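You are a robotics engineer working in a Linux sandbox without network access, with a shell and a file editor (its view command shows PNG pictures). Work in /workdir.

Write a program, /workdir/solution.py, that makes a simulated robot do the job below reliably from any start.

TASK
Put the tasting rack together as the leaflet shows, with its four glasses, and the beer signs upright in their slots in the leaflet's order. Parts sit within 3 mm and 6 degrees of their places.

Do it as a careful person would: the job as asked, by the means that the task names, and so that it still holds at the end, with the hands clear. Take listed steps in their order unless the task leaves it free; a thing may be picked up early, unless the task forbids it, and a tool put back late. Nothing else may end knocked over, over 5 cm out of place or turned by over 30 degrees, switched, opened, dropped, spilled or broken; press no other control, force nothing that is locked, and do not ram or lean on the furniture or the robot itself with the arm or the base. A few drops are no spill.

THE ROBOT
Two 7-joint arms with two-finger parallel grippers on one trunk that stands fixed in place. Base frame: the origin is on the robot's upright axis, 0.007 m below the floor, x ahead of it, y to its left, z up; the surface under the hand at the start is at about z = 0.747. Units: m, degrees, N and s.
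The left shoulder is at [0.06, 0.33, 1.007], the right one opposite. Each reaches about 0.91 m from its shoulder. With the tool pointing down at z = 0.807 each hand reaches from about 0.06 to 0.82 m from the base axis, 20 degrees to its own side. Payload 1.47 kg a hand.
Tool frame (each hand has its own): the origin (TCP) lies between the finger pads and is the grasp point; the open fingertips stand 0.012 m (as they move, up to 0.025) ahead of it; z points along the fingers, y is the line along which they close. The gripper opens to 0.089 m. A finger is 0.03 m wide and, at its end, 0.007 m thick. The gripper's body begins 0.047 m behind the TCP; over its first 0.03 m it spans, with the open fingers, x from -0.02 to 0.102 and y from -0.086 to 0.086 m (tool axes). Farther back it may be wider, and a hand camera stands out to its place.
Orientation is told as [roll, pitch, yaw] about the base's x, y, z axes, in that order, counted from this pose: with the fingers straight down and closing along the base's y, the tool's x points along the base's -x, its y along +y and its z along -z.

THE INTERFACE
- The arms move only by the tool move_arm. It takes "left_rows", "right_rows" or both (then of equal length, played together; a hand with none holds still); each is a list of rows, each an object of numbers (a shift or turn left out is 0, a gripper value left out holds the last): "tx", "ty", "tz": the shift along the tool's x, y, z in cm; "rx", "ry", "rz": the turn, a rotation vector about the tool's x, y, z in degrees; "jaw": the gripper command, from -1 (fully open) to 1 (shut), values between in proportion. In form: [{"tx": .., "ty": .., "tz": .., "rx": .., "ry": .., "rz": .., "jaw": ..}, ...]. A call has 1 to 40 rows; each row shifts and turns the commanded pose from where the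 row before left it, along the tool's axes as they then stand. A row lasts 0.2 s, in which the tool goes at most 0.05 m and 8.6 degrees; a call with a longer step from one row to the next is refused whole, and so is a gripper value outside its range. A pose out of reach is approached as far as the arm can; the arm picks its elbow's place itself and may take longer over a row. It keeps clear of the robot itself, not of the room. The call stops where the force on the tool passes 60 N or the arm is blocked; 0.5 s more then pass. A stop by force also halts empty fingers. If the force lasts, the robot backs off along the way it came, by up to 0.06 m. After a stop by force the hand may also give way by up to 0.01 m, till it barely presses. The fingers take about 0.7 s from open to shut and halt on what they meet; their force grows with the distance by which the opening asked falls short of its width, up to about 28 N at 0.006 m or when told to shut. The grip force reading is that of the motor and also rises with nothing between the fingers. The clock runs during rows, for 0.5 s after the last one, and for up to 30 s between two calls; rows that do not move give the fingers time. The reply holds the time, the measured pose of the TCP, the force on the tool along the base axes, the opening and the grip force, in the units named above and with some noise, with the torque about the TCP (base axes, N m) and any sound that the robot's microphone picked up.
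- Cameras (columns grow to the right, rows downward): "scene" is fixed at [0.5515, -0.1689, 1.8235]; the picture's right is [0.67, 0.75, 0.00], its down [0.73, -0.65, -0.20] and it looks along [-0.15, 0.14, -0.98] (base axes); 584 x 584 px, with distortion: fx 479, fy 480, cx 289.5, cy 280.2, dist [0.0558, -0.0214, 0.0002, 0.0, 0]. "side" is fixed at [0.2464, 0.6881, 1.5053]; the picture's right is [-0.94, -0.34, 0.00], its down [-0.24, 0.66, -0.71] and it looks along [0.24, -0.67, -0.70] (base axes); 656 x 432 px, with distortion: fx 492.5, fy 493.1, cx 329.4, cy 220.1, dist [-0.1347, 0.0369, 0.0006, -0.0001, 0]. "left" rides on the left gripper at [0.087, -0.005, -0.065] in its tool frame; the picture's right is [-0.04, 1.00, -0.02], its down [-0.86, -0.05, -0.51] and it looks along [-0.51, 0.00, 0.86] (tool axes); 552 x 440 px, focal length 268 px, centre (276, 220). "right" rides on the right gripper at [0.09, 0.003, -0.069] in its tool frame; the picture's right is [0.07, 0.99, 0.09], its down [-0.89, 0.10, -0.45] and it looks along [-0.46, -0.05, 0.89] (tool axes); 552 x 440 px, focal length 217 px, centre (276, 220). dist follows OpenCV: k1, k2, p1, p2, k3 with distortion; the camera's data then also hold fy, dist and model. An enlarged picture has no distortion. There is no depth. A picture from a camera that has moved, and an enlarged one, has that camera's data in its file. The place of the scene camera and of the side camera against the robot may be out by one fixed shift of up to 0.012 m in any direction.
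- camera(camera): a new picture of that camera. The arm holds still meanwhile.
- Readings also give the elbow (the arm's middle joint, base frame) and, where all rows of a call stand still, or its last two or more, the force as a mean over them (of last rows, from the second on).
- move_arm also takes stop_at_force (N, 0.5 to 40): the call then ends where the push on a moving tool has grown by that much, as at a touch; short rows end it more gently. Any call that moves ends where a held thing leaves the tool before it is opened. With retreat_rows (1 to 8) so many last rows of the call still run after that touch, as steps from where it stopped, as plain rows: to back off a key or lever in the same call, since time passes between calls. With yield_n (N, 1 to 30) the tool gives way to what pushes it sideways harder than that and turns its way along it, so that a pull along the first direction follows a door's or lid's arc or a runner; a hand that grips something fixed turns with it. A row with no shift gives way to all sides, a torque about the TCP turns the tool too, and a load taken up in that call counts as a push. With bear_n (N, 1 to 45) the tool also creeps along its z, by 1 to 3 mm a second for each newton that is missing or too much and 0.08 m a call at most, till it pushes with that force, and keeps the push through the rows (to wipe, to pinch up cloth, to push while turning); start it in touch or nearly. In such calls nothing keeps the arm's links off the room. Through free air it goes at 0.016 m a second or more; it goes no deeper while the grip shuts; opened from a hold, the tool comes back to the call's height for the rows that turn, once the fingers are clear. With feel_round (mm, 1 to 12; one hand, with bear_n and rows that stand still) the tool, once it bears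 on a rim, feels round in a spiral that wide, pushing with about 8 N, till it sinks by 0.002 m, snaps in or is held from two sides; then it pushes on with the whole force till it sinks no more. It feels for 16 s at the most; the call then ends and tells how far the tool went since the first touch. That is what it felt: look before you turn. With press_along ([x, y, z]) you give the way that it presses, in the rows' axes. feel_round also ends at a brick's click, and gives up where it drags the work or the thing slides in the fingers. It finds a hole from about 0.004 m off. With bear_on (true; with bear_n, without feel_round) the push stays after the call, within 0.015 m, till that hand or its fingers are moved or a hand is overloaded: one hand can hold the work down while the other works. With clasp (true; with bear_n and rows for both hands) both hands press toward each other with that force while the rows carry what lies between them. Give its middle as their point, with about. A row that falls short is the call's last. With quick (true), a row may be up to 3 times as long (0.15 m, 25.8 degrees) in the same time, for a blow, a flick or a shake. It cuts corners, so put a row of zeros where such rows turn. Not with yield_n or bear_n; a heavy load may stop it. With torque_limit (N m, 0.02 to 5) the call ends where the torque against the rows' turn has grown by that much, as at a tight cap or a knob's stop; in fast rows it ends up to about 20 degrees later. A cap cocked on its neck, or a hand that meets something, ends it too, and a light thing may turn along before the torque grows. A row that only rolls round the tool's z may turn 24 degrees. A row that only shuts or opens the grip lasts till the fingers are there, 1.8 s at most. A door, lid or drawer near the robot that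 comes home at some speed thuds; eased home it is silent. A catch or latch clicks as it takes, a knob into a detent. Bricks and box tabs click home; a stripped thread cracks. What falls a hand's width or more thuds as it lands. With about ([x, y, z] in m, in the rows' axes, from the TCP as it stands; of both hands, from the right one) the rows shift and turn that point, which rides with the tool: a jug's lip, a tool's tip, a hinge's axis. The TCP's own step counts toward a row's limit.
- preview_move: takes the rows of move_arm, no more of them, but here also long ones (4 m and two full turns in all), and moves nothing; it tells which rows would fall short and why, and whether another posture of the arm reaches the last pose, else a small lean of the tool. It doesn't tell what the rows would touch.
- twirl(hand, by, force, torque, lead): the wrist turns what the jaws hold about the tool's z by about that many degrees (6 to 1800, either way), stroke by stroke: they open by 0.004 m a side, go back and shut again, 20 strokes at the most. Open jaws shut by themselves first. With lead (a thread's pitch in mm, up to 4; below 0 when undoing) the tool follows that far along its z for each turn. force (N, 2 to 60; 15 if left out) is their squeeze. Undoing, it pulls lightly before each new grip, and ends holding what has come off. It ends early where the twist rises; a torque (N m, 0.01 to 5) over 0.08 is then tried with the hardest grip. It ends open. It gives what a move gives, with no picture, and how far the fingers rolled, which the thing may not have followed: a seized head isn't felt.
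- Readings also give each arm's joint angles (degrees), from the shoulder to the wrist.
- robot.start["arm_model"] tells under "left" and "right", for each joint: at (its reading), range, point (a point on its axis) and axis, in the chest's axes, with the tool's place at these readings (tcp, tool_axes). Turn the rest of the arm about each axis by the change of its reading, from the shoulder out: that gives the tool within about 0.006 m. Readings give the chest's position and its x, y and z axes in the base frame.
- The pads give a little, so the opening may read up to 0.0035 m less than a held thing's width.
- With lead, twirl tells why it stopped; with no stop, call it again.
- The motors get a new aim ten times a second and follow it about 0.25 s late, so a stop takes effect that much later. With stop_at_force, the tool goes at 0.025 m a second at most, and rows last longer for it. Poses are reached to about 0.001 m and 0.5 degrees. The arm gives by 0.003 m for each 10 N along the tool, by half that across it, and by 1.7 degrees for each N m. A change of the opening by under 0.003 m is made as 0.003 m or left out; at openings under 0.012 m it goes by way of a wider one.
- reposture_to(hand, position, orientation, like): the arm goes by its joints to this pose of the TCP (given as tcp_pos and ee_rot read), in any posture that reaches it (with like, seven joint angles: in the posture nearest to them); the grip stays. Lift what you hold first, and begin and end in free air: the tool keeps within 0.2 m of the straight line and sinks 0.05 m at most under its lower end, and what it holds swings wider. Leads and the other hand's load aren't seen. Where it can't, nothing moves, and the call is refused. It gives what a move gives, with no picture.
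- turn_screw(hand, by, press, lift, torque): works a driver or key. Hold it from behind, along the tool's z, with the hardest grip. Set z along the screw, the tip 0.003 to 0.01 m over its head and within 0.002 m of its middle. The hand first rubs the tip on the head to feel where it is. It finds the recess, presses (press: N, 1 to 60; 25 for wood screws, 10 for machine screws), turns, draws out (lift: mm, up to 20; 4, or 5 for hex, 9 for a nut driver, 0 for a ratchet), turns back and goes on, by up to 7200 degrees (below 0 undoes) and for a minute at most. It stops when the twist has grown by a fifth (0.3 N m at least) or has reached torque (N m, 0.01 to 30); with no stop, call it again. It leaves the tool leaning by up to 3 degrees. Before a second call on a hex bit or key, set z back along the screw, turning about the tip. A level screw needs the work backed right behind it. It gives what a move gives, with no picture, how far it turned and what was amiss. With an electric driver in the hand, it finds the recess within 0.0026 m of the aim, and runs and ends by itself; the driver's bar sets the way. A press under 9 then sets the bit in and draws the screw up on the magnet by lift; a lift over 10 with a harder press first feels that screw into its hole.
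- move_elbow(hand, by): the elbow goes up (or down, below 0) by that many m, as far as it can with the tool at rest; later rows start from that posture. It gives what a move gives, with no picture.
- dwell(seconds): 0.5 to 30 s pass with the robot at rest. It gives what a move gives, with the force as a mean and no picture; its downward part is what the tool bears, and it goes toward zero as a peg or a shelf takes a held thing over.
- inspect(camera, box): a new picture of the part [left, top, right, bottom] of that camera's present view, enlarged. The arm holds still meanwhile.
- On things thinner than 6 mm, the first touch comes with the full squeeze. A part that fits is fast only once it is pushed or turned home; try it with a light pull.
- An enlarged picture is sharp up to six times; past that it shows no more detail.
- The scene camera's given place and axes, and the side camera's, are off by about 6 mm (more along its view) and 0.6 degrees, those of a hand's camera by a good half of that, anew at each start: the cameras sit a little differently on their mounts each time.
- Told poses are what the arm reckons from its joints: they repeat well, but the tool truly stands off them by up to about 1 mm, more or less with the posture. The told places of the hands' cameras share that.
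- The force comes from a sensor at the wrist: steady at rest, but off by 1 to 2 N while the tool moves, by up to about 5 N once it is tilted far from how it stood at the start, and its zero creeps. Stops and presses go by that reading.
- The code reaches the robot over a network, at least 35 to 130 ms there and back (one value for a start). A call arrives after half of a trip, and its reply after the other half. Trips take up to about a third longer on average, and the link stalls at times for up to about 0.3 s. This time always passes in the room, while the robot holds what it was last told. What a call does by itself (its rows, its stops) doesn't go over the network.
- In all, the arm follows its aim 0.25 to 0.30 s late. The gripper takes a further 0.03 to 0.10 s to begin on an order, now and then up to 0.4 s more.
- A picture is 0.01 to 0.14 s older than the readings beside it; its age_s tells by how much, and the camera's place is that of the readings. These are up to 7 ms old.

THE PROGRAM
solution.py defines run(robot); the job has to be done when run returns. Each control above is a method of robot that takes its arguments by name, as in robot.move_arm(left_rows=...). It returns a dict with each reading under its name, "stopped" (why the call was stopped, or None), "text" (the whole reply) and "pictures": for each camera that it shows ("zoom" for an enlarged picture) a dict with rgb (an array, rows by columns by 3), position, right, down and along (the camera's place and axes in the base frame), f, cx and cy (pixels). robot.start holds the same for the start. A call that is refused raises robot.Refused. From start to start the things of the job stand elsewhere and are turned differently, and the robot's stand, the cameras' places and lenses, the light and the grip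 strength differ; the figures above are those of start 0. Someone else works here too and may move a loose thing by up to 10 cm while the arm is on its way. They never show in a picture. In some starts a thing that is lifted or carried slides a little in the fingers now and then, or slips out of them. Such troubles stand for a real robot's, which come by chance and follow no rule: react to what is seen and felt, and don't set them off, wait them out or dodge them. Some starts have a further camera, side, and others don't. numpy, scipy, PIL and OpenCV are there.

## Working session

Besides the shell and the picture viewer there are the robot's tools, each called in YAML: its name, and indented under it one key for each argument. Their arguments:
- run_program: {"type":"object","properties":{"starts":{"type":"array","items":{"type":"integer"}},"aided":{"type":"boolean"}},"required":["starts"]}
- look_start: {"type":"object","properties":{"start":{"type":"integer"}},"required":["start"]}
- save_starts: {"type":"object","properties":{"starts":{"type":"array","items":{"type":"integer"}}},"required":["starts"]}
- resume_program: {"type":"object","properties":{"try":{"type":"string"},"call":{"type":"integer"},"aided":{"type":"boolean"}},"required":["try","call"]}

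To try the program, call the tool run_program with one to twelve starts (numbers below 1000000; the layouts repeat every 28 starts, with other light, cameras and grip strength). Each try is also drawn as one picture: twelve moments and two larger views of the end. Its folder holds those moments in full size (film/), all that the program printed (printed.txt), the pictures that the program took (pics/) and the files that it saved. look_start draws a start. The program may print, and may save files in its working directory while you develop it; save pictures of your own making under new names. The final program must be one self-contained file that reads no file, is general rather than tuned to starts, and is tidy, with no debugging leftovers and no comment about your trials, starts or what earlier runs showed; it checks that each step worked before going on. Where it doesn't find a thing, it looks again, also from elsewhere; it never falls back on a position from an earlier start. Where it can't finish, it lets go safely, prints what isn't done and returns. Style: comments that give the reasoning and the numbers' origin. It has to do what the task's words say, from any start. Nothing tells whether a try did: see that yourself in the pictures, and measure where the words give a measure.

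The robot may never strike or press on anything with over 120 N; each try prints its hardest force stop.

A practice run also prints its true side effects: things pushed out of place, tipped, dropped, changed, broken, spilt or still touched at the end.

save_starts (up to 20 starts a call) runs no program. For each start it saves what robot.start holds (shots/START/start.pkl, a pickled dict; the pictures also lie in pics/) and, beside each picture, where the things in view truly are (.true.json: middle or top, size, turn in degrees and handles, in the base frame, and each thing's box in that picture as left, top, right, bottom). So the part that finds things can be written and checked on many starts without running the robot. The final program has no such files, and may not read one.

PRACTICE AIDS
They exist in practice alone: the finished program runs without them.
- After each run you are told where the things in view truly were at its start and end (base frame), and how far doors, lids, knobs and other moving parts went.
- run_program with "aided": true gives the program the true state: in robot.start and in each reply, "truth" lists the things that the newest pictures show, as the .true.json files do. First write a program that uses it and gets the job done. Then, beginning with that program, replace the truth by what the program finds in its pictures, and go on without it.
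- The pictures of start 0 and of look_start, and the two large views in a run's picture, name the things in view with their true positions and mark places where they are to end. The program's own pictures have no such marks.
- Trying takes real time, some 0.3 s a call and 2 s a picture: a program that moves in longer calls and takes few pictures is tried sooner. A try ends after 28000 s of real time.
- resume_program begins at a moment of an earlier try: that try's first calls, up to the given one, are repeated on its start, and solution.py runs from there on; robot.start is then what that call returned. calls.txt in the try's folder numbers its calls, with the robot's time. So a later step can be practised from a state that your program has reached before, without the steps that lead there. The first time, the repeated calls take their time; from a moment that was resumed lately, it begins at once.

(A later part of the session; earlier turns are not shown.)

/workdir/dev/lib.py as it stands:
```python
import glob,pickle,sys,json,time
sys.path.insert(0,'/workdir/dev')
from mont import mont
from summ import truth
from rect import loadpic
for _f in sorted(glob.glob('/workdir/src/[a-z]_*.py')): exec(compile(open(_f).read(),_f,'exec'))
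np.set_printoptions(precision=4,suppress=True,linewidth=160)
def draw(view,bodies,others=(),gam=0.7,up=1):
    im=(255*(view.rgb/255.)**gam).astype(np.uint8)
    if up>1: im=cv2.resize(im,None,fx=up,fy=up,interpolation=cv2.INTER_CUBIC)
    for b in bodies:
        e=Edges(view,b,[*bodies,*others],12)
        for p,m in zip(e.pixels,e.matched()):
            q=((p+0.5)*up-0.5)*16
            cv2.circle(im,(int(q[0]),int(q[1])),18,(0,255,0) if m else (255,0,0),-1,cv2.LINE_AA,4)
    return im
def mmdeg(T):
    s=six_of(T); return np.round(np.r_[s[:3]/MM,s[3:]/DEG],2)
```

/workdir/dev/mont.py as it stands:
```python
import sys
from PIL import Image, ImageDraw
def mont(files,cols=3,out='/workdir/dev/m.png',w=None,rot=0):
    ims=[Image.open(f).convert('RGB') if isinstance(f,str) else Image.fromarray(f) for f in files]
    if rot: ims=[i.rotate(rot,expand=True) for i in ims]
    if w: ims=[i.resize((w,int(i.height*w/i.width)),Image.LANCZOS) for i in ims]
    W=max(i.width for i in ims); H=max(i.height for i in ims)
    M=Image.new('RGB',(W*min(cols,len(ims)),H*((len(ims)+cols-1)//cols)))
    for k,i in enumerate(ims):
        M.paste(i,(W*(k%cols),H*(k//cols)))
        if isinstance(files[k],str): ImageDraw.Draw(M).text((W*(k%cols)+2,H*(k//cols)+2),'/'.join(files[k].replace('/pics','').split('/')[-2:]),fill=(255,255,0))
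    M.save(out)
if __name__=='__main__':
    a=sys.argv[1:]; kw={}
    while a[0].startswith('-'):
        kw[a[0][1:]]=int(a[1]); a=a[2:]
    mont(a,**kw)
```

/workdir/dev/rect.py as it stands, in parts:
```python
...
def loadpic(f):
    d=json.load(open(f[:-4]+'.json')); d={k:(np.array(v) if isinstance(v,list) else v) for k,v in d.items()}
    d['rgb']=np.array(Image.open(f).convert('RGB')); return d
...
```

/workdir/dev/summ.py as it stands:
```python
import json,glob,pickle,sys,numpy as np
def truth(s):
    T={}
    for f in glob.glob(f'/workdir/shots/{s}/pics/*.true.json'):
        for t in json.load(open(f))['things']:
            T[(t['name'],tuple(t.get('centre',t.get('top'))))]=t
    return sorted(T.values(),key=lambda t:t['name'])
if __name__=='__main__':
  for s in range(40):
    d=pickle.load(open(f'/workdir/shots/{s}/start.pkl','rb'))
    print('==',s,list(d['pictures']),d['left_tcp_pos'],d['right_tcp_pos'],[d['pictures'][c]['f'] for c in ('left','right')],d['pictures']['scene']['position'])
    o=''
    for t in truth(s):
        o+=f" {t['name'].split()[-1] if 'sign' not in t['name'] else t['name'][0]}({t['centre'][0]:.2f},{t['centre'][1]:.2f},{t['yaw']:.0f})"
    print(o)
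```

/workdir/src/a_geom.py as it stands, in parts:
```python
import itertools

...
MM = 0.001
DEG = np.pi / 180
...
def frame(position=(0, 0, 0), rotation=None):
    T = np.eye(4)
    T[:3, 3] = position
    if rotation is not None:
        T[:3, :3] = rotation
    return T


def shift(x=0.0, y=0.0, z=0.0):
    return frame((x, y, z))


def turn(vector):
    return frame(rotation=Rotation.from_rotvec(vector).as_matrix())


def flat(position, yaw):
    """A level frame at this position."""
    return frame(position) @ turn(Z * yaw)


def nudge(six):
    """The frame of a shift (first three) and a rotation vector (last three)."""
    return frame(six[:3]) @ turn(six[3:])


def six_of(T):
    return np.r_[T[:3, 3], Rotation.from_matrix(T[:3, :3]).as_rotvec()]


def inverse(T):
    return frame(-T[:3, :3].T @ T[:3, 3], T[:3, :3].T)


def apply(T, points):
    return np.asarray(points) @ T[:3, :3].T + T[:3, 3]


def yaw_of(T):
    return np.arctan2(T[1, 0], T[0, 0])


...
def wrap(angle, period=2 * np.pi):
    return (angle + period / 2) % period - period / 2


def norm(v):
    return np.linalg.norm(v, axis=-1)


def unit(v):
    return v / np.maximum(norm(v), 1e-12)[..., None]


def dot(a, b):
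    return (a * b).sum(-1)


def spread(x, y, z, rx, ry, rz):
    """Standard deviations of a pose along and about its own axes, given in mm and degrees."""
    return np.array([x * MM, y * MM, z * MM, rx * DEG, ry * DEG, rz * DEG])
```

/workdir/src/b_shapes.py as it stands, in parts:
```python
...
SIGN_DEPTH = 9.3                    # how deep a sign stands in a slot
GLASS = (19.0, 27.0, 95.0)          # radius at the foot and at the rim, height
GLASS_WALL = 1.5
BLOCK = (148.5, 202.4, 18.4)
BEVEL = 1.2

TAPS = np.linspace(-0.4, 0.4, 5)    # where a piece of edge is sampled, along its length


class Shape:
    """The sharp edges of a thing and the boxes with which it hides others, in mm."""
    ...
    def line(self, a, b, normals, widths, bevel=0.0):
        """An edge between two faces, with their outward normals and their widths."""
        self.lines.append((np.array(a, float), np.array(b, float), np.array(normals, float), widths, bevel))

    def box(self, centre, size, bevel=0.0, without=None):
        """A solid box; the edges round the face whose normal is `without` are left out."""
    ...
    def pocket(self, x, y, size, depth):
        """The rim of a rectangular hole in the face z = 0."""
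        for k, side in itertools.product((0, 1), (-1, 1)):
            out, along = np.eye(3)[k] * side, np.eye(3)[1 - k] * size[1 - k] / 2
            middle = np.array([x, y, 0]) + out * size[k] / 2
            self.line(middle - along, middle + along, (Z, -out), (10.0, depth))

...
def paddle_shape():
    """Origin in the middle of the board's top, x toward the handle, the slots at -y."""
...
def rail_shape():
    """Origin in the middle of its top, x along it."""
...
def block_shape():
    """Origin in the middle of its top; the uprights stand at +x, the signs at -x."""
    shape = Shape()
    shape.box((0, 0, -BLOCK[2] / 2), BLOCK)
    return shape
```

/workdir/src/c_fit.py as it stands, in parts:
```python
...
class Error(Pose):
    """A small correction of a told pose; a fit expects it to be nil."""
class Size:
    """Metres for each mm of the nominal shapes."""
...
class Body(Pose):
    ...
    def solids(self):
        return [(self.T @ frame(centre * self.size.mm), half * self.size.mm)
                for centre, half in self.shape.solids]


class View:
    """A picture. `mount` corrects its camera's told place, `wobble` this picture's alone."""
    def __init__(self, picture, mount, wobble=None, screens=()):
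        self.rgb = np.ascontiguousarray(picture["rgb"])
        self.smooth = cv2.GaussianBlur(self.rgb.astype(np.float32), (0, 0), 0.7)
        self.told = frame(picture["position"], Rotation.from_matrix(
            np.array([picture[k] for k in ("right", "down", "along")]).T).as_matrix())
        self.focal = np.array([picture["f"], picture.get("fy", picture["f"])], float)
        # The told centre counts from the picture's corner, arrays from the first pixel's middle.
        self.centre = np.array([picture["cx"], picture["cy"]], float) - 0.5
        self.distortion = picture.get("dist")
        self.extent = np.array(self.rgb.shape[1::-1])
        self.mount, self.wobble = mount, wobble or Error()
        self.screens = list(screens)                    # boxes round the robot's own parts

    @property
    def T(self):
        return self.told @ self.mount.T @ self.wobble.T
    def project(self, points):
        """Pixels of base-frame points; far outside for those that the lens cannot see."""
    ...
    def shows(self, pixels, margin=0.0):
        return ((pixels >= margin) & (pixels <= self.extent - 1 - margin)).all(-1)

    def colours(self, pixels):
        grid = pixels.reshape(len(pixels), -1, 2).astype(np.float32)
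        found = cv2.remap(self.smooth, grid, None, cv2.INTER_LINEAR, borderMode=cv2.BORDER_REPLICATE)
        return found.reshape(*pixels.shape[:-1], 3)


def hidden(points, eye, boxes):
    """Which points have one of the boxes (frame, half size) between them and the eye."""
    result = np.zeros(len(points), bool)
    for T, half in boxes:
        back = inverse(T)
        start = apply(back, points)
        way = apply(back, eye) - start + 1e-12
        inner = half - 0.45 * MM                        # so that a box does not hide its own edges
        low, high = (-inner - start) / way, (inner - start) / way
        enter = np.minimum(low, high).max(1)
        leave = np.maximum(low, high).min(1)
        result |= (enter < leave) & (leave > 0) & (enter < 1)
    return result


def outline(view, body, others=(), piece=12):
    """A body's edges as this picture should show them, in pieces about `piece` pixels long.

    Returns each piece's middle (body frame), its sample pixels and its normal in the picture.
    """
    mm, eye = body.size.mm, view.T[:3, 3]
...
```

View /workdir/dev/m.png

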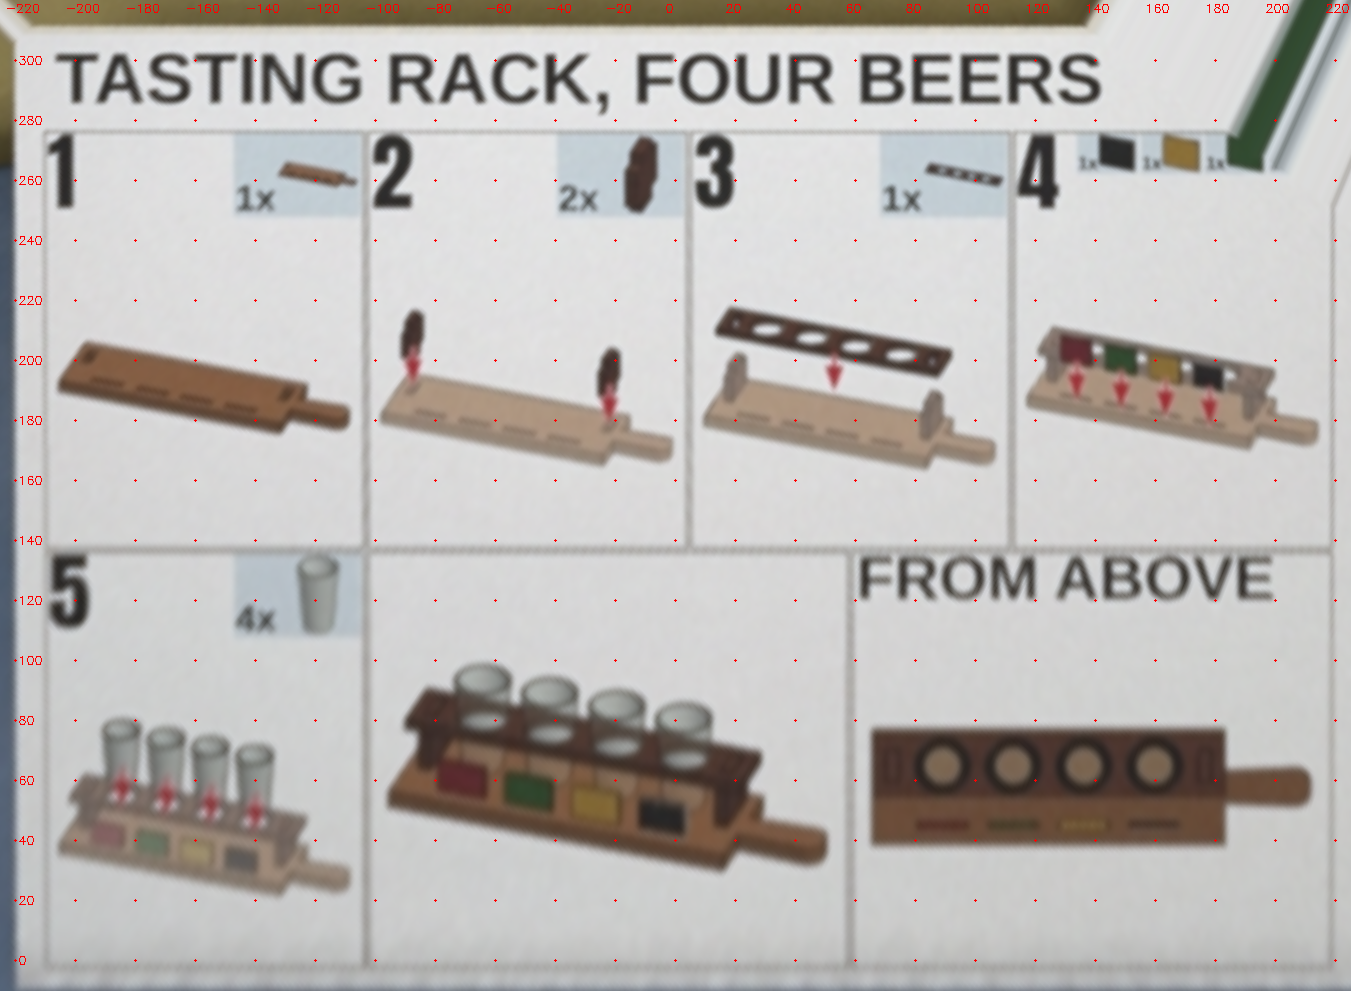

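View /workdir/dev/m2.png

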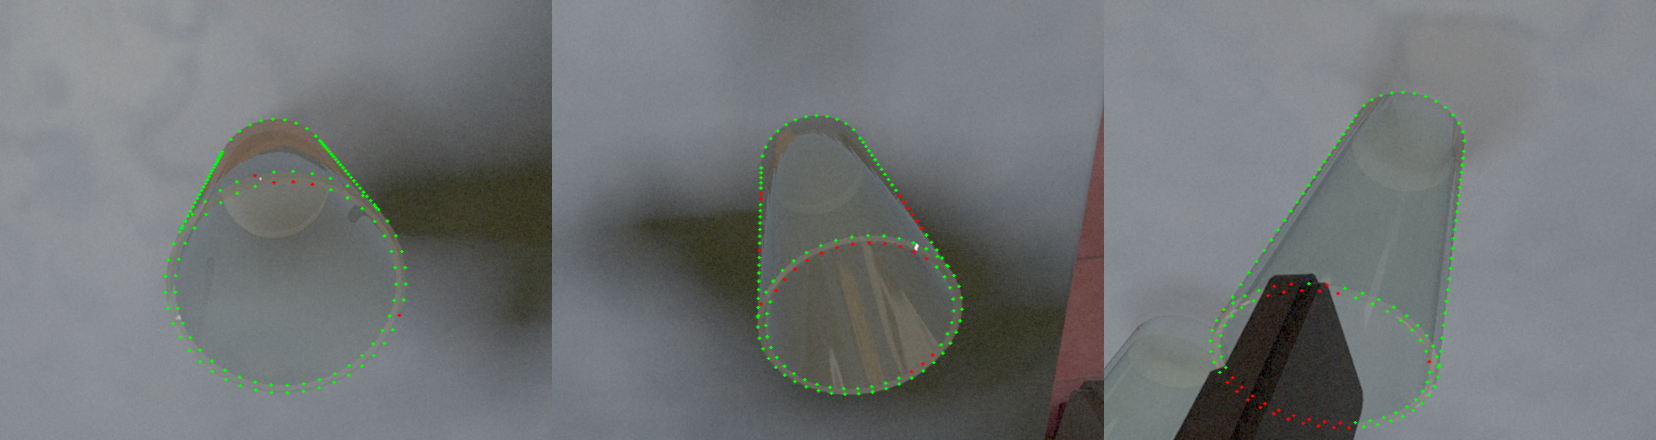

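```bash
cd /workdir && sed -i 's/GLASS = (19.0, 27.0, 95.0)/GLASS = (20.2, 27.1, 94.6)/; s/GLASS_WALL = 1.5/GLASS_WALL = 2.1/' src/b_shapes.py && cat > src/d_body.py <<'E'


# ---------------------------------------------------------------------------
# The robot's own shape and reach
# ---------------------------------------------------------------------------

OPEN = 0.0888
FINGERS_DOWN = frame(rotation=np.diag([-1.0, 1.0, -1.0]))


def fingertip(width):
    """How far the tips stand ahead of the TCP: they swing on 55 mm links, from 12 to 25 mm."""
    return np.sqrt(0.055 ** 2 - (width / 2 - 0.009) ** 2) - 0.0299


def span(T, x, y, z):
    """The box (frame, half size) over these three ranges of a frame."""
    limits = np.array([x, y, z], float)
    return T @ frame(limits.mean(1)), np.abs(limits[:, 1] - limits[:, 0]) / 2


def finger_boxes(tool, width):
    """A finger in four steps from its tip: (from, to) behind the tip and its thickness there."""
    steps = ((0.0, 0.016, 0.007), (0.016, 0.038, 0.0125), (0.038, 0.049, 0.024), (0.049, 0.1, 0.042))
    tip = fingertip(width)
    return [span(tool, (-0.016, 0.016), (side * width / 2, side * (width / 2 + thick)), (tip - far, tip - near))
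            for side in (-1, 1) for near, far, thick in steps]


def palm_boxes(tool):
    return [span(tool, (-0.04, 0.04), (-0.065, 0.065), (-0.16, -0.072)),      # gripper body
            span(tool, (0.07, 0.103), (-0.022, 0.022), (-0.11, -0.047)),      # camera
            span(tool, (-0.09, 0.1), (-0.035, 0.035), (-0.2, -0.11)),         # bracket, force sensor
            span(tool, (-0.045, 0.045), (-0.045, 0.045), (-0.3, -0.16))]      # wrist
E
cat > dev/t2.py <<'E'
exec(open('/workdir/dev/lib.py').read())
def wire(v,boxes,im=None):
    if im is None: im=(255*(v.rgb/255.)**.55).astype(np.uint8)
    for T,h in boxes:
        C=np.array(list(itertools.product((-1,1),repeat=3)))
        for a,b in itertools.combinations(C,2):
            if (a!=b).sum()==1:
                u=v.project(apply(T,np.linspace(a*h,b*h,12)))
                for p,q in zip(u[:-1],u[1:]):
                    if p[0]>-5000 and q[0]>-5000: cv2.line(im,tuple(np.rint(p).astype(int).tolist()),tuple(np.rint(q).astype(int).tolist()),(0,255,0),1)
    return im
def tool(r,h): return frame(r[h+'_tcp_pos'],Rotation.from_euler('xyz',r[h+'_ee_rot'],degrees=True).as_matrix())@FINGERS_DOWN
L=pickle.load(open('/workdir/runs/004_start0/log.pkl','rb'))
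m=Error(nudge(spread(-0.61,2.48,-5.28,0.37,-0.1,-0.34))); ims=[]
for i in (31,39):
    T=tool(L[i][3],'right'); ims.append(wire(View(L[i][2],m),finger_boxes(T,L[i][3]['right_width'])))
v=View(loadpic('/workdir/runs/003_start0/pics/005_side.png'),Error(nudge(spread(-0.07,3.55,14.45,-0.29,-0.11,-0.31))))
for s in (3,9,21,7):
    d=pickle.load(open(f'/workdir/shots/{s}/start.pkl','rb')); T=tool(d,'left'); p=dict(d['pictures']['side' if s<10 else 'scene']); u=View(p,Error()).project(apply(T,[0,0,-.1])).astype(int)
    x0,y0=max(0,u[0]-92),max(0,u[1]-73); p['rgb']=cv2.resize(p['rgb'][y0:y0+146,x0:x0+184],None,fx=3,fy=3,interpolation=cv2.INTER_CUBIC); p['f']*=3;p['fy']*=3;p['cx']=(p['cx']-x0)*3;p['cy']=(p['cy']-y0)*3
    ims.append(wire(View(p,Error()),palm_boxes(T)[:3]))
mont(ims)
mont([(255*(pickle.load(open(f'/workdir/shots/{s}/start.pkl','rb'))['pictures'][h]['rgb']/255)**.6).astype(np.uint8) for s in range(1,13) for h in ('left','right')],cols=6,w=270,out='/workdir/dev/m2.png')
E
python3 dev/t2.py
```

```text
(no output)
```

View /workdir/dev/m.png

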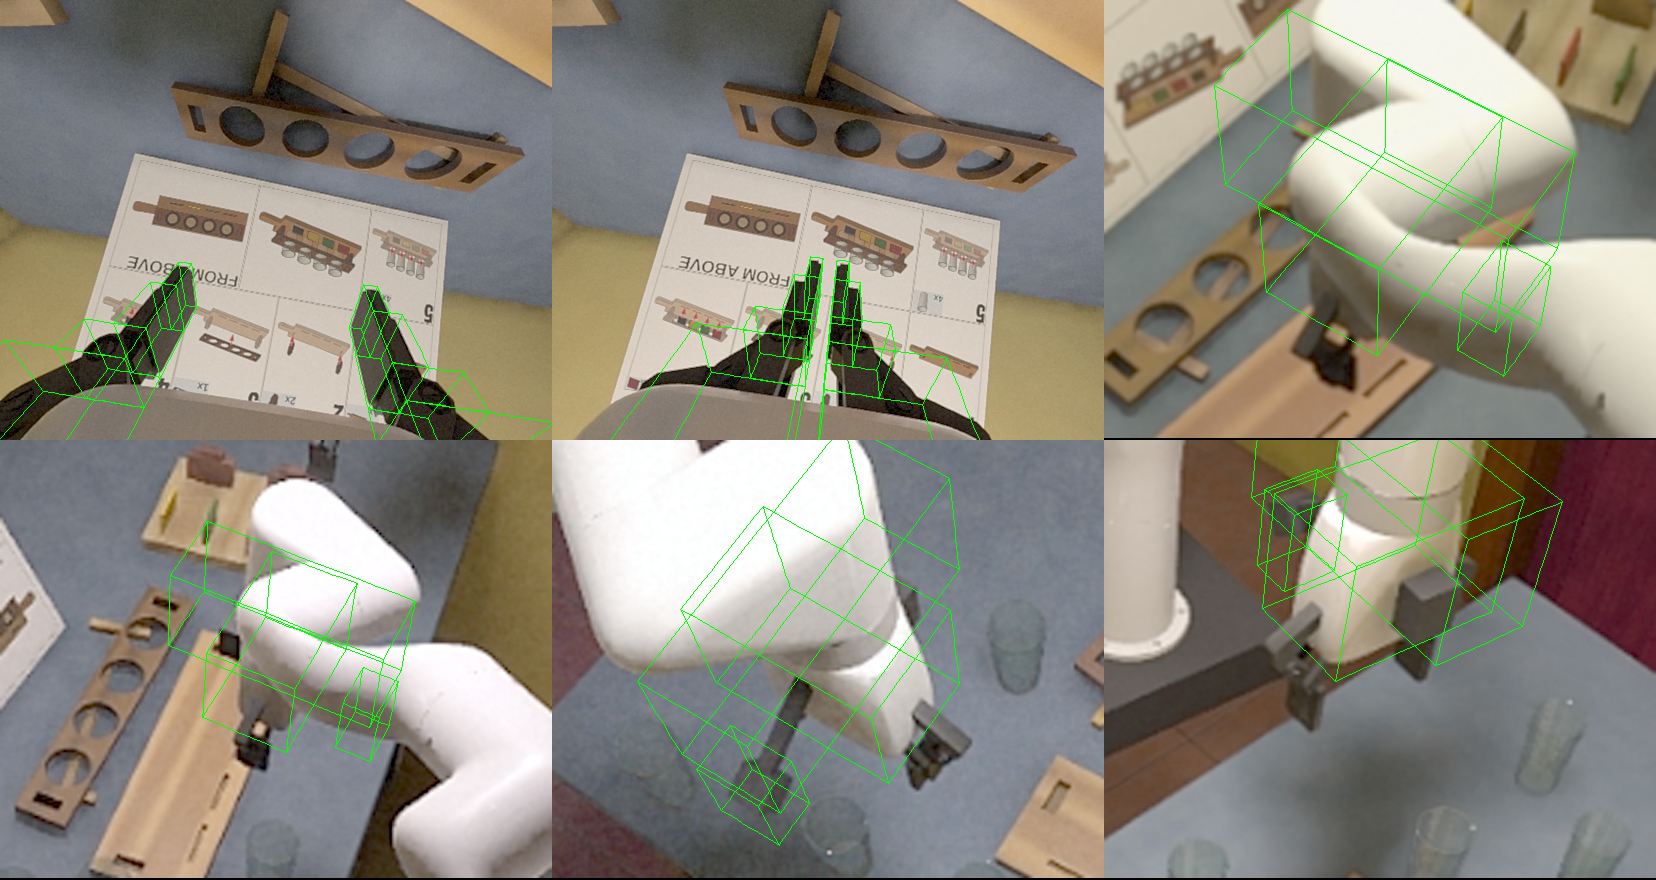

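View /workdir/dev/m2.png

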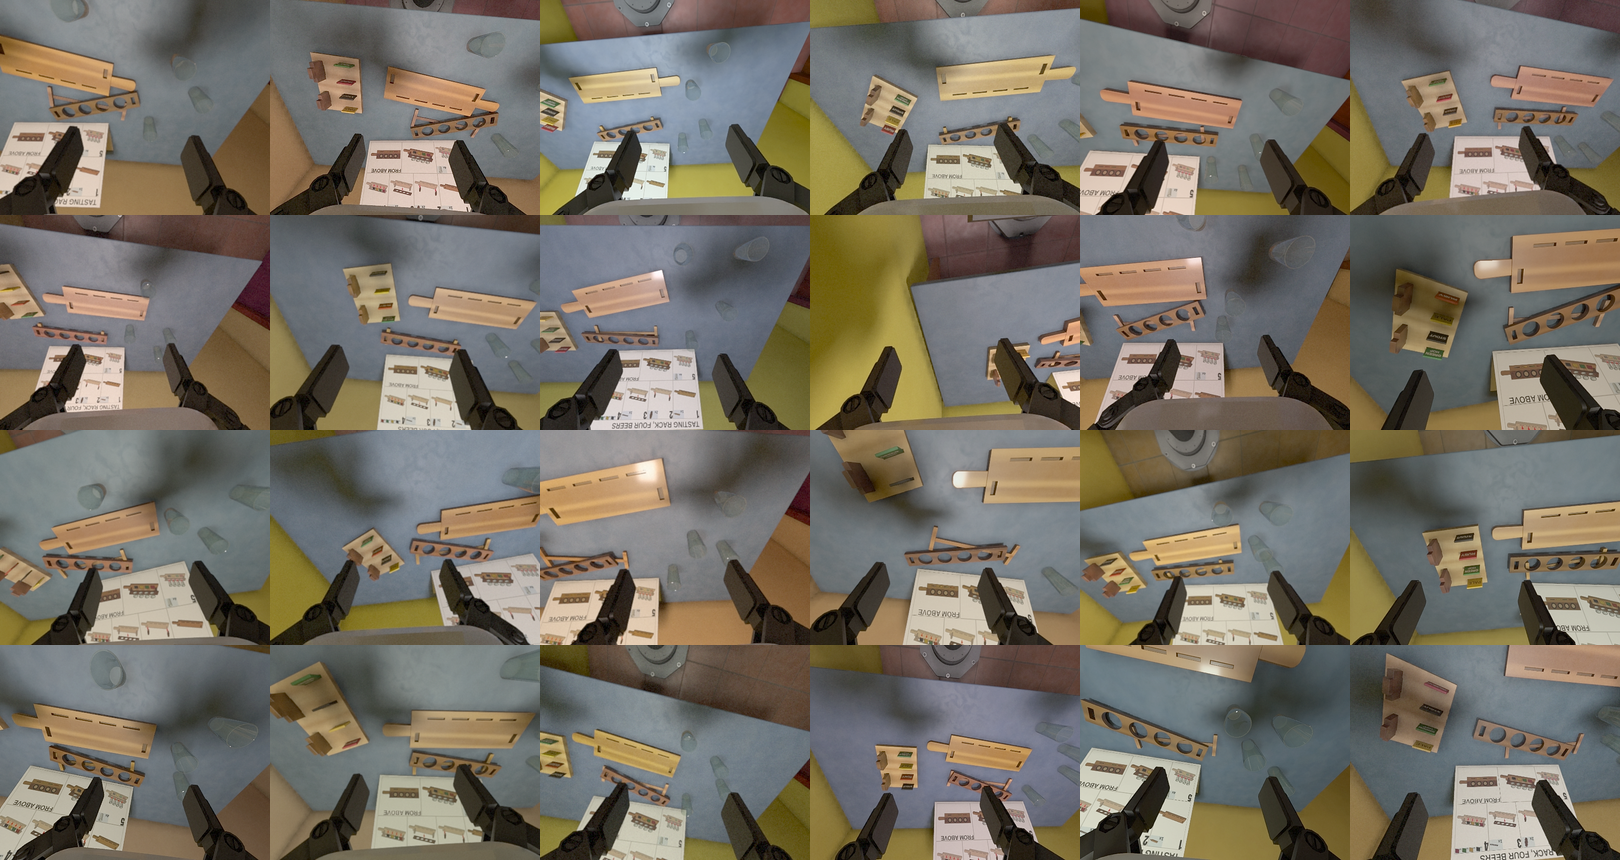

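```bash
cd /workdir && python3 - <<'E'
s=open('src/d_body.py').read()
s=s[:s.index('def palm_boxes')]+'''def palm_boxes(tool):
    """The gripper's body, which narrows toward the fingers."""
    return [span(tool, (-0.027, 0.027), (-0.05, 0.05), (-0.075, -0.044)),
            span(tool, (-0.04, 0.04), (-0.055, 0.055), (-0.16, -0.075))]


def camera_boxes(tool):
    """The hand's camera and its bracket."""
    return [span(tool, (0.07, 0.115), (-0.024, 0.024), (-0.105, -0.05)),
            span(tool, (0.04, 0.09), (-0.012, 0.012), (-0.16, -0.09))]


def hand_boxes(tool, width):
    return finger_boxes(tool, width) + palm_boxes(tool) + camera_boxes(tool)


def skin(boxes):
    """Points on the faces of the boxes, closer together on small ones."""
    points = []
    for T, half in boxes:
        gap = np.clip(half.max() / 3, 0.004, 0.012)
        axes = [np.linspace(-1, 1, int(np.ceil(2 * h / gap)) + 1) for h in half]
        grid = np.stack(np.meshgrid(*axes), -1).reshape(-1, 3)
        points.append(apply(T, grid[np.abs(grid).max(1) == 1] * half))
    return np.concatenate(points)


def box_distance(points, box):
    """Distance from a box, below 0 inside it."""
    beyond = np.abs(apply(inverse(box[0]), points)) - box[1]
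    return norm(np.maximum(beyond, 0)) + np.minimum(beyond.max(-1), 0)


class Posture:
    """How an arm stands for a tool pose, with its elbow up unless the elbow is given.

    Link lengths are those of robot.start["arm_model"].
    """

    UPPER, FORE, WRIST_ASIDE, WRIST_BEHIND = 0.2977, 0.3512, 0.076, 0.247

    def __init__(self, shoulder, tool, elbow=None):
        axis = tool[:3, 2]
        top = tool[:3, 3] - self.WRIST_BEHIND * axis
        back = shoulder - top
        for _ in range(3):                              # the wrist's offset follows the forearm
            aside = unit(back - dot(back, axis) * axis)
            wrist = top + self.WRIST_ASIDE * aside
            self.reach = norm(wrist - shoulder)
            way = unit(wrist - shoulder)
            ahead = (self.UPPER ** 2 - self.FORE ** 2 + self.reach ** 2) / (2 * self.reach)
            ahead = np.clip(ahead, -self.UPPER, self.UPPER)
            raised = shoulder + ahead * way + np.sqrt(self.UPPER ** 2 - ahead ** 2) * unit(Z - way[2] * way)
            self.elbow = raised if elbow is None else elbow
            # The forearm's axis passes 13 degrees below the line from the wrist to the elbow.
            line = unit(self.elbow - wrist)
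            back = line + np.tan(13 * DEG) * unit(dot(way, line) * line - way)
        self.bend = np.arccos(np.clip(-dot(unit(back), axis), -1, 1))
        # The last joint is at its stop when the camera stands on the forearm's side.
        self.from_stop = np.arccos(np.clip(dot(aside, tool[:3, 0]), -1, 1))
        self.folded_over = dot(aside, way) > 0.3
        out = unit(np.cross(self.elbow - shoulder, way)) * np.sign(shoulder[1])
        fore = wrist - self.elbow
        balls = [(shoulder - 0.04 * out, 0.09), ((shoulder + self.elbow) / 2, 0.07), (self.elbow, 0.07),
                 (self.elbow - 0.06 * out, 0.06), (self.elbow + 0.35 * fore, 0.07),
                 (self.elbow + 0.68 * fore + 0.07 * out, 0.06), (wrist + 0.07 * out, 0.06),
                 (wrist, 0.06), (top, 0.055), (top + 0.07 * axis, 0.045)]
        self.centres, self.radii = (np.array(column) for column in zip(*balls))

    def boxes(self):
        return [(frame(centre), np.full(3, radius)) for centre, radius in zip(self.centres, self.radii)]

    def possible(self):
        """Short of full stretch (0.649 m), a straight wrist and the last joint's stop."""
        return (0.15 < self.reach < 0.635 and self.bend > 15 * DEG and self.from_stop > 25 * DEG
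                and not self.folded_over)
'''
open('src/d_body.py','w').write(s)
s=open('src/b_shapes.py').read()
s=s.replace('''BEVEL = 1.2
''','''BEVEL = 1.2
SHEET = (448.0, 320.0)              # the leaflet, which has a size factor of its own
SHEET_LEAN = 60 * DEG
''')
s+='''

def leaflet_shape():
    """Origin in the middle of the sheet's lower edge, x to its right, y up it."""
    shape = Shape()
    shape.box((0, SHEET[1] / 2, -1), (*SHEET, 2))
    shape.pocket(120.3, 66.8, (118.3, 38.8), 0.0)       # the drawing "from above"
    return shape
'''
open('src/b_shapes.py','w').write(s)
E
cat > src/e_find.py <<'E'


# ---------------------------------------------------------------------------
# Finding things whose place is not known yet
# ---------------------------------------------------------------------------

CELL = 0.004
# The table is mapped over all that the arms can reach, and a little more.
GROUND = np.stack(np.meshgrid(np.arange(0.05, 1.2, CELL), np.arange(-0.9, 0.95, CELL), indexing="ij"), -1)
ON_TABLE = spread(1, 1, 0, 0, 0, 1)                    # the ways in which a thing can slide


def at_height(places, z):
    return np.concatenate([places, np.full((*places.shape[:-1], 1), z)], -1)


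def from_above(view, z):
    """A picture laid onto the level z: log colours relative to the table's, and where it is valid."""
    points = at_height(GROUND, z)
    pixels = view.project(points)
    seen = view.shows(pixels)
    coarse = hidden(points[::2, ::2].reshape(-1, 3), view.T[:3, 3], view.screens)
    coarse = cv2.dilate(coarse.reshape(points[::2, ::2].shape[:2]).astype(np.uint8), np.ones((3, 3)))
    seen &= cv2.resize(coarse, seen.shape[::-1], interpolation=cv2.INTER_NEAREST) == 0
    return np.log(view.colours(pixels) + 5) - table_colour(view), seen


def table_colour(view):
    """The table's log colour. It fills much of each picture and is the least red thing in it."""
    colours = np.log(view.smooth[::6, ::6].reshape(-1, 3) + 5)
    colours = colours[colours.mean(1) > np.percentile(colours.mean(1), 25)]
    warmth = colours[:, 0] - colours[:, 2]
    return np.median(colours[warmth <= np.percentile(warmth, 35)], 0)


def wood_map(views, z):
    """1 where the pictures show wood at the level z, -1 where they don't, 0 where none sees it."""
    total, count = 0.0, 0
    for view in views:
        colour, seen = from_above(view, z)
        # Wood is redder than the table, or much brighter where a lamp glares on it.
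        red = colour[..., 0] - colour[..., 1]
        glare = colour.mean(-1)
        total += np.clip(np.maximum((red - 0.25) / 0.08, (glare - 0.6) / 0.2), -1, 1) * seen
        count += seen
    return (total / np.maximum(count, 1)).astype(np.float32)


def stamp(body):
    """A flat thing from above: above 0 on it, below 0 round it and in its holes."""
    reach = np.arange(-72, 73) * CELL / body.size.mm
    grid = np.stack(np.meshgrid(reach, reach, indexing="ij"), -1)
    inside = np.any([(np.abs(grid - centre[:2]) < half[:2]).all(-1) for centre, half in body.shape.solids], 0)
    around = cv2.dilate(inside.astype(np.uint8), np.ones((9, 9))) > 0
    for centre, radius, *_ in body.shape.rings:
        inside &= norm(grid - centre[:2]) > radius
    around &= ~inside
    return (inside / inside.sum() - around / around.sum()).astype(np.float32) / 2


def distinct(guesses, count, apart, turned=np.inf):
    """The best few of the (score, frame) guesses that are not the same guess."""
    kept = []
    for score, T in sorted(guesses, key=lambda guess: -guess[0]):
        steps = [six_of(inverse(other) @ T) for _, other in kept]
        if all(norm(step[:3]) > apart or norm(step[3:]) > turned for step in steps):
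            kept.append((score, T))
            if len(kept) == count:
                break
    return kept


def stamp_guesses(wood, body, z, period):
    """The level frames at which a flat thing's stamp fits the wood best."""
    pattern, guesses = stamp(body), []
    for degrees in range(0, period, 3):
        turned = cv2.warpAffine(pattern, cv2.getRotationMatrix2D((72, 72), degrees, 1), pattern.shape)
        score = cv2.filter2D(wood, -1, turned, borderType=cv2.BORDER_CONSTANT)
        best = np.unravel_index(score.argmax(), score.shape)
        guesses.append((score[best], flat([*GROUND[best], z], degrees * DEG)))
    return distinct(guesses, 5, 0.04, 15 * DEG)


def shaded(views, bodies):
    """The pictures, with what these bodies cover counted as unseen."""
    copies = [copy.copy(view) for view in views]
    for view in copies:
        view.screens = view.screens + [(T, half + 0.004) for body in bodies for T, half in body.solids()]
    return copies


def leaflet_guess(views, table_z):
    """The frame and the size at which the sheet covers bright paper and ends with it."""
    half, high = SHEET[0] / 2, SHEET[1]
    across, up = np.linspace(-half + 12, half - 12, 12), np.linspace(14, high - 50, 6)
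    paper = [(x, y) for x in across for y in (14, 160, 243)] + [(x, y) for x in across[[0, -1]] for y in up]
    other = [(x, y) for x in across for y in (-14, high + 14)] + [(x, y) for x in (-half - 14, half + 14) for y in up]
    other += [(x, 67) for x in (-70, -45, -20, 5, 75, 105, 135, 165)] + [(-170, 201)]   # the dark drawings
    spots = np.array(paper + other, float)
    expected = np.r_[np.full(len(paper), 0.5 / len(paper)), np.full(len(other), -0.5 / len(other))]
    # Paper is far brighter than the table even in blue, unlike wood and the walls.
    maps = [np.clip(((np.log(view.smooth + 5) - table_colour(view))[..., 2] - 0.3) / 0.15, -1, 1) for view in views]

    def rate(crowd):
        x, y, yaw, mm = crowd.T[..., None]
        right, back = spots[:, 0] * mm, spots[:, 1] * mm * np.cos(SHEET_LEAN)
        points = np.stack([x + right * np.cos(yaw) - back * np.sin(yaw), y + right * np.sin(yaw) + back * np.cos(yaw),
                           table_z + 0.005 + back * np.tan(SHEET_LEAN)], -1)
        score = 0.0
        for view, bright in zip(views, maps):
            pixels = np.rint(view.project(points)).astype(int)
            shown = view.shows(pixels)
            column, row = (pixels * shown[..., None]).transpose(2, 0, 1)
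            score += (bright[row, column] * (shown & view.clear()[row, column])) @ expected
        return score

    # It faces the robot (yaw -90 degrees), give or take 50.
    rng = np.random.default_rng(0)
    crowd = rng.uniform([0.4, -0.6, -140 * DEG, 0.8 * MM], [1.0, 0.6, -40 * DEG, 1.15 * MM], (15000, 4))
    scatter = np.array([0.03, 0.03, 6 * DEG, 0.06 * MM])
    for _ in range(12):
        best = crowd[np.argsort(-rate(crowd))[:50]]
        crowd = np.r_[best, np.repeat(best, 20, 0) + rng.normal(size=(1000, 4)) * scatter]
        scatter *= 0.8
    x, y, yaw, mm = np.median(best, 0)
    return flat([x, y, table_z + 0.005], yaw) @ turn(X * SHEET_LEAN), mm


def table_box(views, z):
    """A tall box over the table's top. The room's walls may begin right at its edges."""
    votes = 0
    for view in views:
        colour, seen = from_above(view, z)
        plain = (np.abs(colour[..., 0] - colour[..., 2]) < 0.2) & (colour.mean(-1) > -0.6)
        votes += seen * np.where(plain, 2, -1)          # a shadow in one picture does not end the table
    mask = cv2.morphologyEx((votes > 0).astype(np.uint8), cv2.MORPH_OPEN, np.ones((7, 7)))
    _, labels, stats, _ = cv2.connectedComponentsWithStats(mask)
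    places = GROUND[labels == 1 + stats[1:, cv2.CC_STAT_AREA].argmax()]
    centre, size, degrees = cv2.minAreaRect(places.astype(np.float32))
    if abs(wrap(degrees, 180)) > 45:
        size, degrees = size[::-1], degrees + 90
    return flat([*centre, z], wrap(degrees, 180) * DEG), np.array([size[0] / 2, size[1] / 2, 2.0])


def scan(view, body, shifts):
    """How well the picture's edges match the body after each of these small shifts.

    Returns the summed match and the share of the outline that is in sight.
    """
    bare = copy.copy(view)
    bare.screens, bare.extent, bare.centre = [], view.extent + 400, view.centre + 200
    points, _, normals = outline(bare, body, piece=7)
    if len(points) < 8:
        return np.zeros(len(shifts)), np.zeros(len(shifts))
    some = slice(None, None, len(points) // 64 + 1)
    heading = np.rint(np.arctan2(normals[some, 1], normals[some, 0]) / np.pi * 12).astype(int) % 12
    pixels = np.rint(view.project(apply(body.T, points[some]) + shifts[:, None])).astype(int)
    shown = view.shows(pixels)
    column, row = (pixels * shown[..., None]).transpose(2, 0, 1)
    shown &= view.clear()[row, column]
    return (view.edge_field()[heading, row, column] * shown).mean(1), shown.mean(1)


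def scan_guesses(views, body, poses, middle, radius, free, count, slack=3):
    """The best frames for a body that rests in one of `poses`, within `radius` of `middle`.

    The outline changes with the place, so the ground is scanned in tiles of 6 cm. The pictures
    may disagree by `slack` steps of 2.5 mm. `free` tells at which places the body could be.
    """
    step, side = 0.0025, 24
    tiles = int(np.ceil(2 * radius / (step * side)))
    line = (np.arange(tiles * side) - (tiles * side - 1) / 2) * step
    places = np.stack(np.meshgrid(line, line, indexing="ij"), -1) + middle[:2]
    probe, guesses = copy.copy(body), []
    for pose in poses:
        allowed = free(at_height(places, pose[2, 3]))
        match, sight = np.zeros((2, len(views), *allowed.shape), np.float32)
        for i, j in itertools.product(range(0, tiles * side, side), repeat=2):
            tile = np.s_[i:i + side, j:j + side]
            if allowed[tile].any():
                centre = places[tile].mean((0, 1))
                probe.T = frame([*centre, pose[2, 3]], pose[:3, :3])
                shifts = at_height(places[tile] - centre, 0.0).reshape(-1, 3)
                for k, view in enumerate(views):
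                    match[k][tile], sight[k][tile] = np.reshape(scan(view, probe, shifts), (2, side, side))
        match = sum(cv2.dilate(layer, np.ones((slack, slack))) + 0.2 * layer for layer in match) / 1.2
        score = match / (sight.sum(0) + 0.7) * allowed
        peaks = np.argwhere((score == cv2.dilate(score, np.ones((9, 9)))) & (score > 0))
        for i, j in sorted(peaks.tolist(), key=lambda peak: -score[tuple(peak)])[:3 * count]:
            guesses.append((score[i, j], frame([*places[i, j], pose[2, 3]], pose[:3, :3])))
    return distinct(guesses, count, 0.03, 30 * DEG)
E
python3 - <<'E'
s=open('/workdir/src/a_geom.py').read().replace("import itertools","import copy\nimport itertools"); open('/workdir/src/a_geom.py','w').write(s)
s=open('/workdir/src/c_fit.py').read()
s=s.replace('''robot's own parts

''','''robot's own parts
        self._derived = {}

''')
s=s.replace('''        return found.reshape(*pixels.shape[:-1], 3)
''','''        return found.reshape(*pixels.shape[:-1], 3)

    def clear(self):
        """The pixels that the robot does not cover."""
        if "clear" not in self._derived:
            grid = np.stack(np.meshgrid(*(np.arange(2, n, 4) for n in self.extent)), -1)
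            far = apply(self.T, 2 * np.dstack([(grid - self.centre) / self.focal, np.ones(grid.shape[:2])]))
            covered = hidden(far.reshape(-1, 3), self.T[:3, 3], self.screens).reshape(grid.shape[:2])
            covered = cv2.dilate(covered.astype(np.uint8), np.ones((3, 3)))
            self._derived["clear"] = cv2.resize(covered, self.rgb.shape[1::-1]) == 0
        return self._derived["clear"]

    def edge_field(self):
        """For 12 directions of the normal: toward 1 on such an edge, below 0 on one across it."""
        if "edges" not in self._derived:
            soft = cv2.GaussianBlur(self.smooth, (0, 0), 0.8)
            soft -= cv2.GaussianBlur(soft, (0, 0), 6)   # shadows and stains have no sharp edges
            dx, dy = (cv2.Sobel(soft, -1, *order) for order in ((1, 0), (0, 1)))
            slope = np.array([norm(dx * np.cos(a) + dy * np.sin(a)) for a in np.arange(12) * np.pi / 12], np.float32)
            slope = slope ** 2 / (slope ** 2 + (3 * np.median(slope[:, ::3, ::3])) ** 2 + 1e-6)
            self._derived["edges"] = (slope - np.roll(slope, 6, 0)).astype(np.float16)
        return self._derived["edges"]
''')
open('/workdir/src/c_fit.py','w').write(s)
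E
cat >> dev/lib.py <<'E'
def tool_of(r,h): return frame(r[h+'_tcp_pos'],Rotation.from_euler('xyz',r[h+'_ee_rot'],degrees=True).as_matrix())@FINGERS_DOWN
def start_views(s,cams=('left','right','scene')):
    d=pickle.load(open(f'/workdir/shots/{s}/start.pkl','rb')); V=[]
    for c in cams:
        scr=[]
        for h in ('left','right'):
            T=tool_of(d,h); S=np.array(d['arm_model'][h]['point'][0])+d['chest position']
            scr+=finger_boxes(T,OPEN)+palm_boxes(T)+([] if h==c else camera_boxes(T)+Posture(S,T,np.array(d[h+'_elbow'])).boxes())
        V.append(View(d['pictures'][c],Error(),screens=scr))
    return V
E
cat > dev/t4.py <<'E'
exec(open('/workdir/dev/lib.py').read())
ims=[]
for s in range(int(sys.argv[1]),int(sys.argv[2])):
    V=start_views(s); TR=truth(s); t0=time.time(); size=Size(0.98*MM); z=0.742; o=f'{s:2d}'
    lf=Body('leaflet',leaflet_shape(),Size()); lf.T,lf.size.mm=leaflet_guess(V,z)
    t=[t for t in TR if 'leaflet' in t['name']]
    if t:
        t=t[0]; e=mmdeg(inverse(flat(t['centre'],t['yaw']*DEG)@shift(y=-t['size'][1]/2))@lf.T@turn(-X*SHEET_LEAN)); o+=' L(%.0f %.0f %.0f s%.2f)'%(e[0],e[1],e[5],lf.size.mm*448/t['size'][0])
    known=[lf]
    for n,sh,per,h in (('paddle',paddle_shape(),360,.018),('block',block_shape(),180,.018),('rail',rail_shape(),180,.022)):
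        b=Body(n,sh,size); G=stamp_guesses(wood_map(shaded(V,known),z+h),b,z+h,per); b.T=G[0][1]; known.append(b)
        t=[t for t in TR if n in t['name']]
        if t:
            t=t[0]; e=mmdeg(inverse(flat(t['centre'],t['yaw']*DEG)@shift(-.04*(n=='paddle')))@b.T); o+=' %s(%.0f %.0f %.0f|%.2f %.2f)'%(n[0],e[0],e[1],wrap(e[5],per),G[0][0],G[1][0])
    tb=table_box(shaded(V,[lf]),z); o+=' T(%.2f %.2f %.0f yR%.2f)'%(*tb[1][:2]*2,yaw_of(tb[0])/DEG,apply(tb[0],[-.3,-tb[1][1],0])[1])
    print(o,'%.1fs'%(time.time()-t0),flush=True)
E
python3 dev/t4.py 0 40
```

```text
 0 p(-8 -1 0|0.68 0.63) b(2 -1 -4|0.64 0.57) r(2 3 -1|0.61 0.30) T(0.73 0.98 -5 yR-0.36) 4.0s
 1 p(0 2 0|0.70 0.61) b(-6 -1 -2|0.65 0.56) r(0 1 -2|0.50 0.27) T(0.72 1.26 -1 yR-0.55) 3.9s
 2 p(4 -0 -1|0.75 0.68) b(-326 -625 -53|0.60 0.59) r(-4 -5 -1|0.59 0.28) T(0.73 1.25 -0 yR-0.63) 4.0s
 3 p(19 -6 1|0.56 0.51) b(-7 34 89|0.53 0.52) r(-9 4 -1|0.43 0.25) T(0.71 1.25 -10 yR-0.54) 4.0s
 4 p(1 1 1|0.82 0.74) b(16 -1 2|0.51 0.47) r(-7 -5 1|0.53 0.25) T(0.72 1.28 -4 yR-0.57) 4.2s
 5 p(-3 -6 0|0.81 0.76) r(1 15 0|0.38 0.28) T(0.72 1.26 4 yR-0.62) 4.2s
 6 L(-2 0 0 s1.01) p(10 -1 -1|0.56 0.53) b(-3 -33 -90|0.63 0.53) r(5 -2 -1|0.50 0.31) T(0.74 1.29 5 yR-0.57) 4.3s
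 7 L(-1 -2 1 s0.98) p(8 -7 -1|0.79 0.73) b(-5 -5 0|0.68 0.55) r(-2 9 0|0.50 0.27) T(0.72 1.25 10 yR-0.51) 4.4s
 8 L(10 1 -0 s0.99) p(3 1 0|0.82 0.77) b(9 -5 1|0.71 0.56) r(4 -7 -2|0.48 0.38) T(0.72 1.27 -6 yR-0.71) 4.8s
 9 p(14 -4 -1|0.58 0.55) b(-9 -39 -90|0.51 0.49) r(-2 8 0|0.49 0.25) T(0.71 1.25 7 yR-0.56) 4.6s
10 L(-3 -3 -0 s0.98) p(-8 -6 1|0.72 0.68) b(-12 -6 -1|0.62 0.60) r(3 8 -1|0.58 0.28) T(0.55 0.42 -3 yR0.24) 4.6s
11 p(-8 -1 1|0.84 0.78) b(-5 1 2|0.73 0.61) r(8 1 2|0.48 0.28) T(0.72 1.29 -7 yR-0.54) 4.4s
12 L(1 -4 0 s0.98) p(13 1 0|0.55 0.52) b(15 -43 -85|0.62 0.57) r(-8 7 2|0.48 0.31) T(0.70 1.25 -3 yR-0.58) 4.5s
13 p(2 -3 1|0.84 0.77) b(2 -5 0|0.80 0.65) r(168 -468 -1|0.29 0.28) T(0.71 1.22 4 yR-0.45) 4.5s
14 p(-3 -6 1|0.79 0.74) b(1 -7 1|0.69 0.58) r(2 6 2|0.47 0.24) T(0.73 1.27 9 yR-0.49) 4.4s
15 L(4 -6 -1 s0.99) p(11 -7 1|0.57 0.55) b(-8 -4 1|0.52 0.51) r(-0 -5 0|0.43 0.26) T(0.75 0.86 11 yR-0.56) 4.4s
16 L(1 6 1 s1.02) p(-1 3 -1|0.72 0.67) b(2 -4 2|0.64 0.56) r(4 1 -1|0.56 0.29) T(0.71 1.31 0 yR-0.65) 4.7s
17 p(-3 1 0|0.72 0.66) b(7 5 1|0.72 0.62) r(290 349 -12|0.34 0.32) T(0.74 1.27 -3 yR-0.56) 4.7s
18 p(-3 -10 1|0.73 0.67) r(-3 -7 1|0.58 0.25) T(0.71 1.25 11 yR-0.71) 4.8s
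19 p(-3 -4 -2|0.77 0.71) b(-3 -8 -2|0.74 0.56) r(1 11 0|0.50 0.29) T(0.70 1.25 8 yR-0.69) 4.7s
20 p(-2 2 0|0.63 0.59) b(20 -29 -90|0.56 0.54) r(5 5 -1|0.45 0.34) T(0.73 1.28 -11 yR-0.64) 4.8s
21 L(-3 7 -1 s0.97) p(10 -5 1|0.65 0.61) b(6 -0 2|0.64 0.55) r(-7 4 -1|0.39 0.30) T(0.72 1.26 -3 yR-0.59) 4.5s
22 p(-1 2 1|0.68 0.62) b(-4 9 0|0.59 0.52) r(-1 8 -1|0.49 0.28) T(0.72 1.24 5 yR-0.52) 4.5s
23 L(-7 1 2 s1.00) p(6 2 0|0.87 0.79) b(-12 -6 -1|0.85 0.67) r(12 8 -2|0.48 0.25) T(0.72 1.26 2 yR-0.47) 4.3s
24 p(0 4 0|0.83 0.76) r(-2 -7 0|0.51 0.26) T(0.72 1.26 14 yR-0.66) 3.8s
25 p(-2 -3 0|0.54 0.52) b(-0 -11 2|0.55 0.52) r(3 -9 0|0.66 0.30) T(0.74 1.27 -6 yR-0.53) 3.9s
26 p(19 -1 0|0.64 0.60) b(2 -37 -90|0.56 0.53) r(-5 6 3|0.47 0.29) T(0.73 1.26 4 yR-0.55) 4.0s
27 p(-6 -7 0|0.84 0.77) b(-10 -5 0|0.66 0.56) r(3 9 1|0.48 0.27) T(0.72 1.27 5 yR-0.68) 4.0s
28 p(-4 0 0|0.70 0.65) b(2 3 -1|0.67 0.57) r(-2 -5 -1|0.48 0.27) T(0.73 1.27 -5 yR-0.65) 4.1s
29 p(-4 5 0|0.70 0.64) b(-2 -5 1|0.59 0.51) r(5 4 1|0.53 0.29) T(0.72 1.26 0 yR-0.56) 3.9s
30 p(-4 -0 2|0.84 0.75) b(-1 -5 1|0.73 0.58) r(5 1 2|0.59 0.29) T(0.72 1.27 -1 yR-0.64) 3.9s
31 p(27 -8 1|0.53 0.50) b(4 -41 89|0.55 0.53) r(-8 4 -1|0.48 0.23) T(0.73 1.24 -10 yR-0.54) 3.8s
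32 p(-3 1 1|0.74 0.69) b(-3 5 -1|0.65 0.54) r(4 1 1|0.45 0.20) T(0.74 1.26 -4 yR-0.55) 3.9s
33 L(6 3 1 s0.99) p(10 -5 0|0.70 0.67) r(349 459 3|0.41 0.40) T(0.72 1.26 4 yR-0.63) 3.9s
34 p(14 -2 2|0.55 0.51) b(6 -3 0|0.73 0.57) r(363 319 -13|0.38 0.37) T(0.75 1.29 5 yR-0.56) 3.9s
35 L(-9 9 -0 s1.01) p(-7 0 -1|0.83 0.76) b(-10 3 0|0.72 0.59) r(7 2 0|0.50 0.28) T(0.72 0.82 8 yR-0.49) 4.0s
36 L(-5 7 0 s1.00) p(-2 -3 0|0.82 0.75) b(-743 115 70|0.54 0.53) r(-5 -9 -2|0.38 0.30) T(0.73 1.07 -5 yR-0.51) 4.0s
37 p(-13 -0 -1|0.60 0.56) b(-10 -43 -87|0.58 0.56) r(2 4 -3|0.45 0.21) T(0.73 1.26 7 yR-0.58) 4.0s
38 L(4 -6 -0 s0.98) p(0 -5 -2|0.66 0.61) b(-19 -4 -1|0.63 0.58) r(-1 7 -1|0.51 0.28) T(0.70 1.10 -8 yR-0.41) 4.0s
39 p(-4 0 1|0.85 0.78) b(-1 2 2|0.68 0.57) r(2 2 -1|0.53 0.28) T(0.72 1.28 -7 yR-0.56) 3.8s
```

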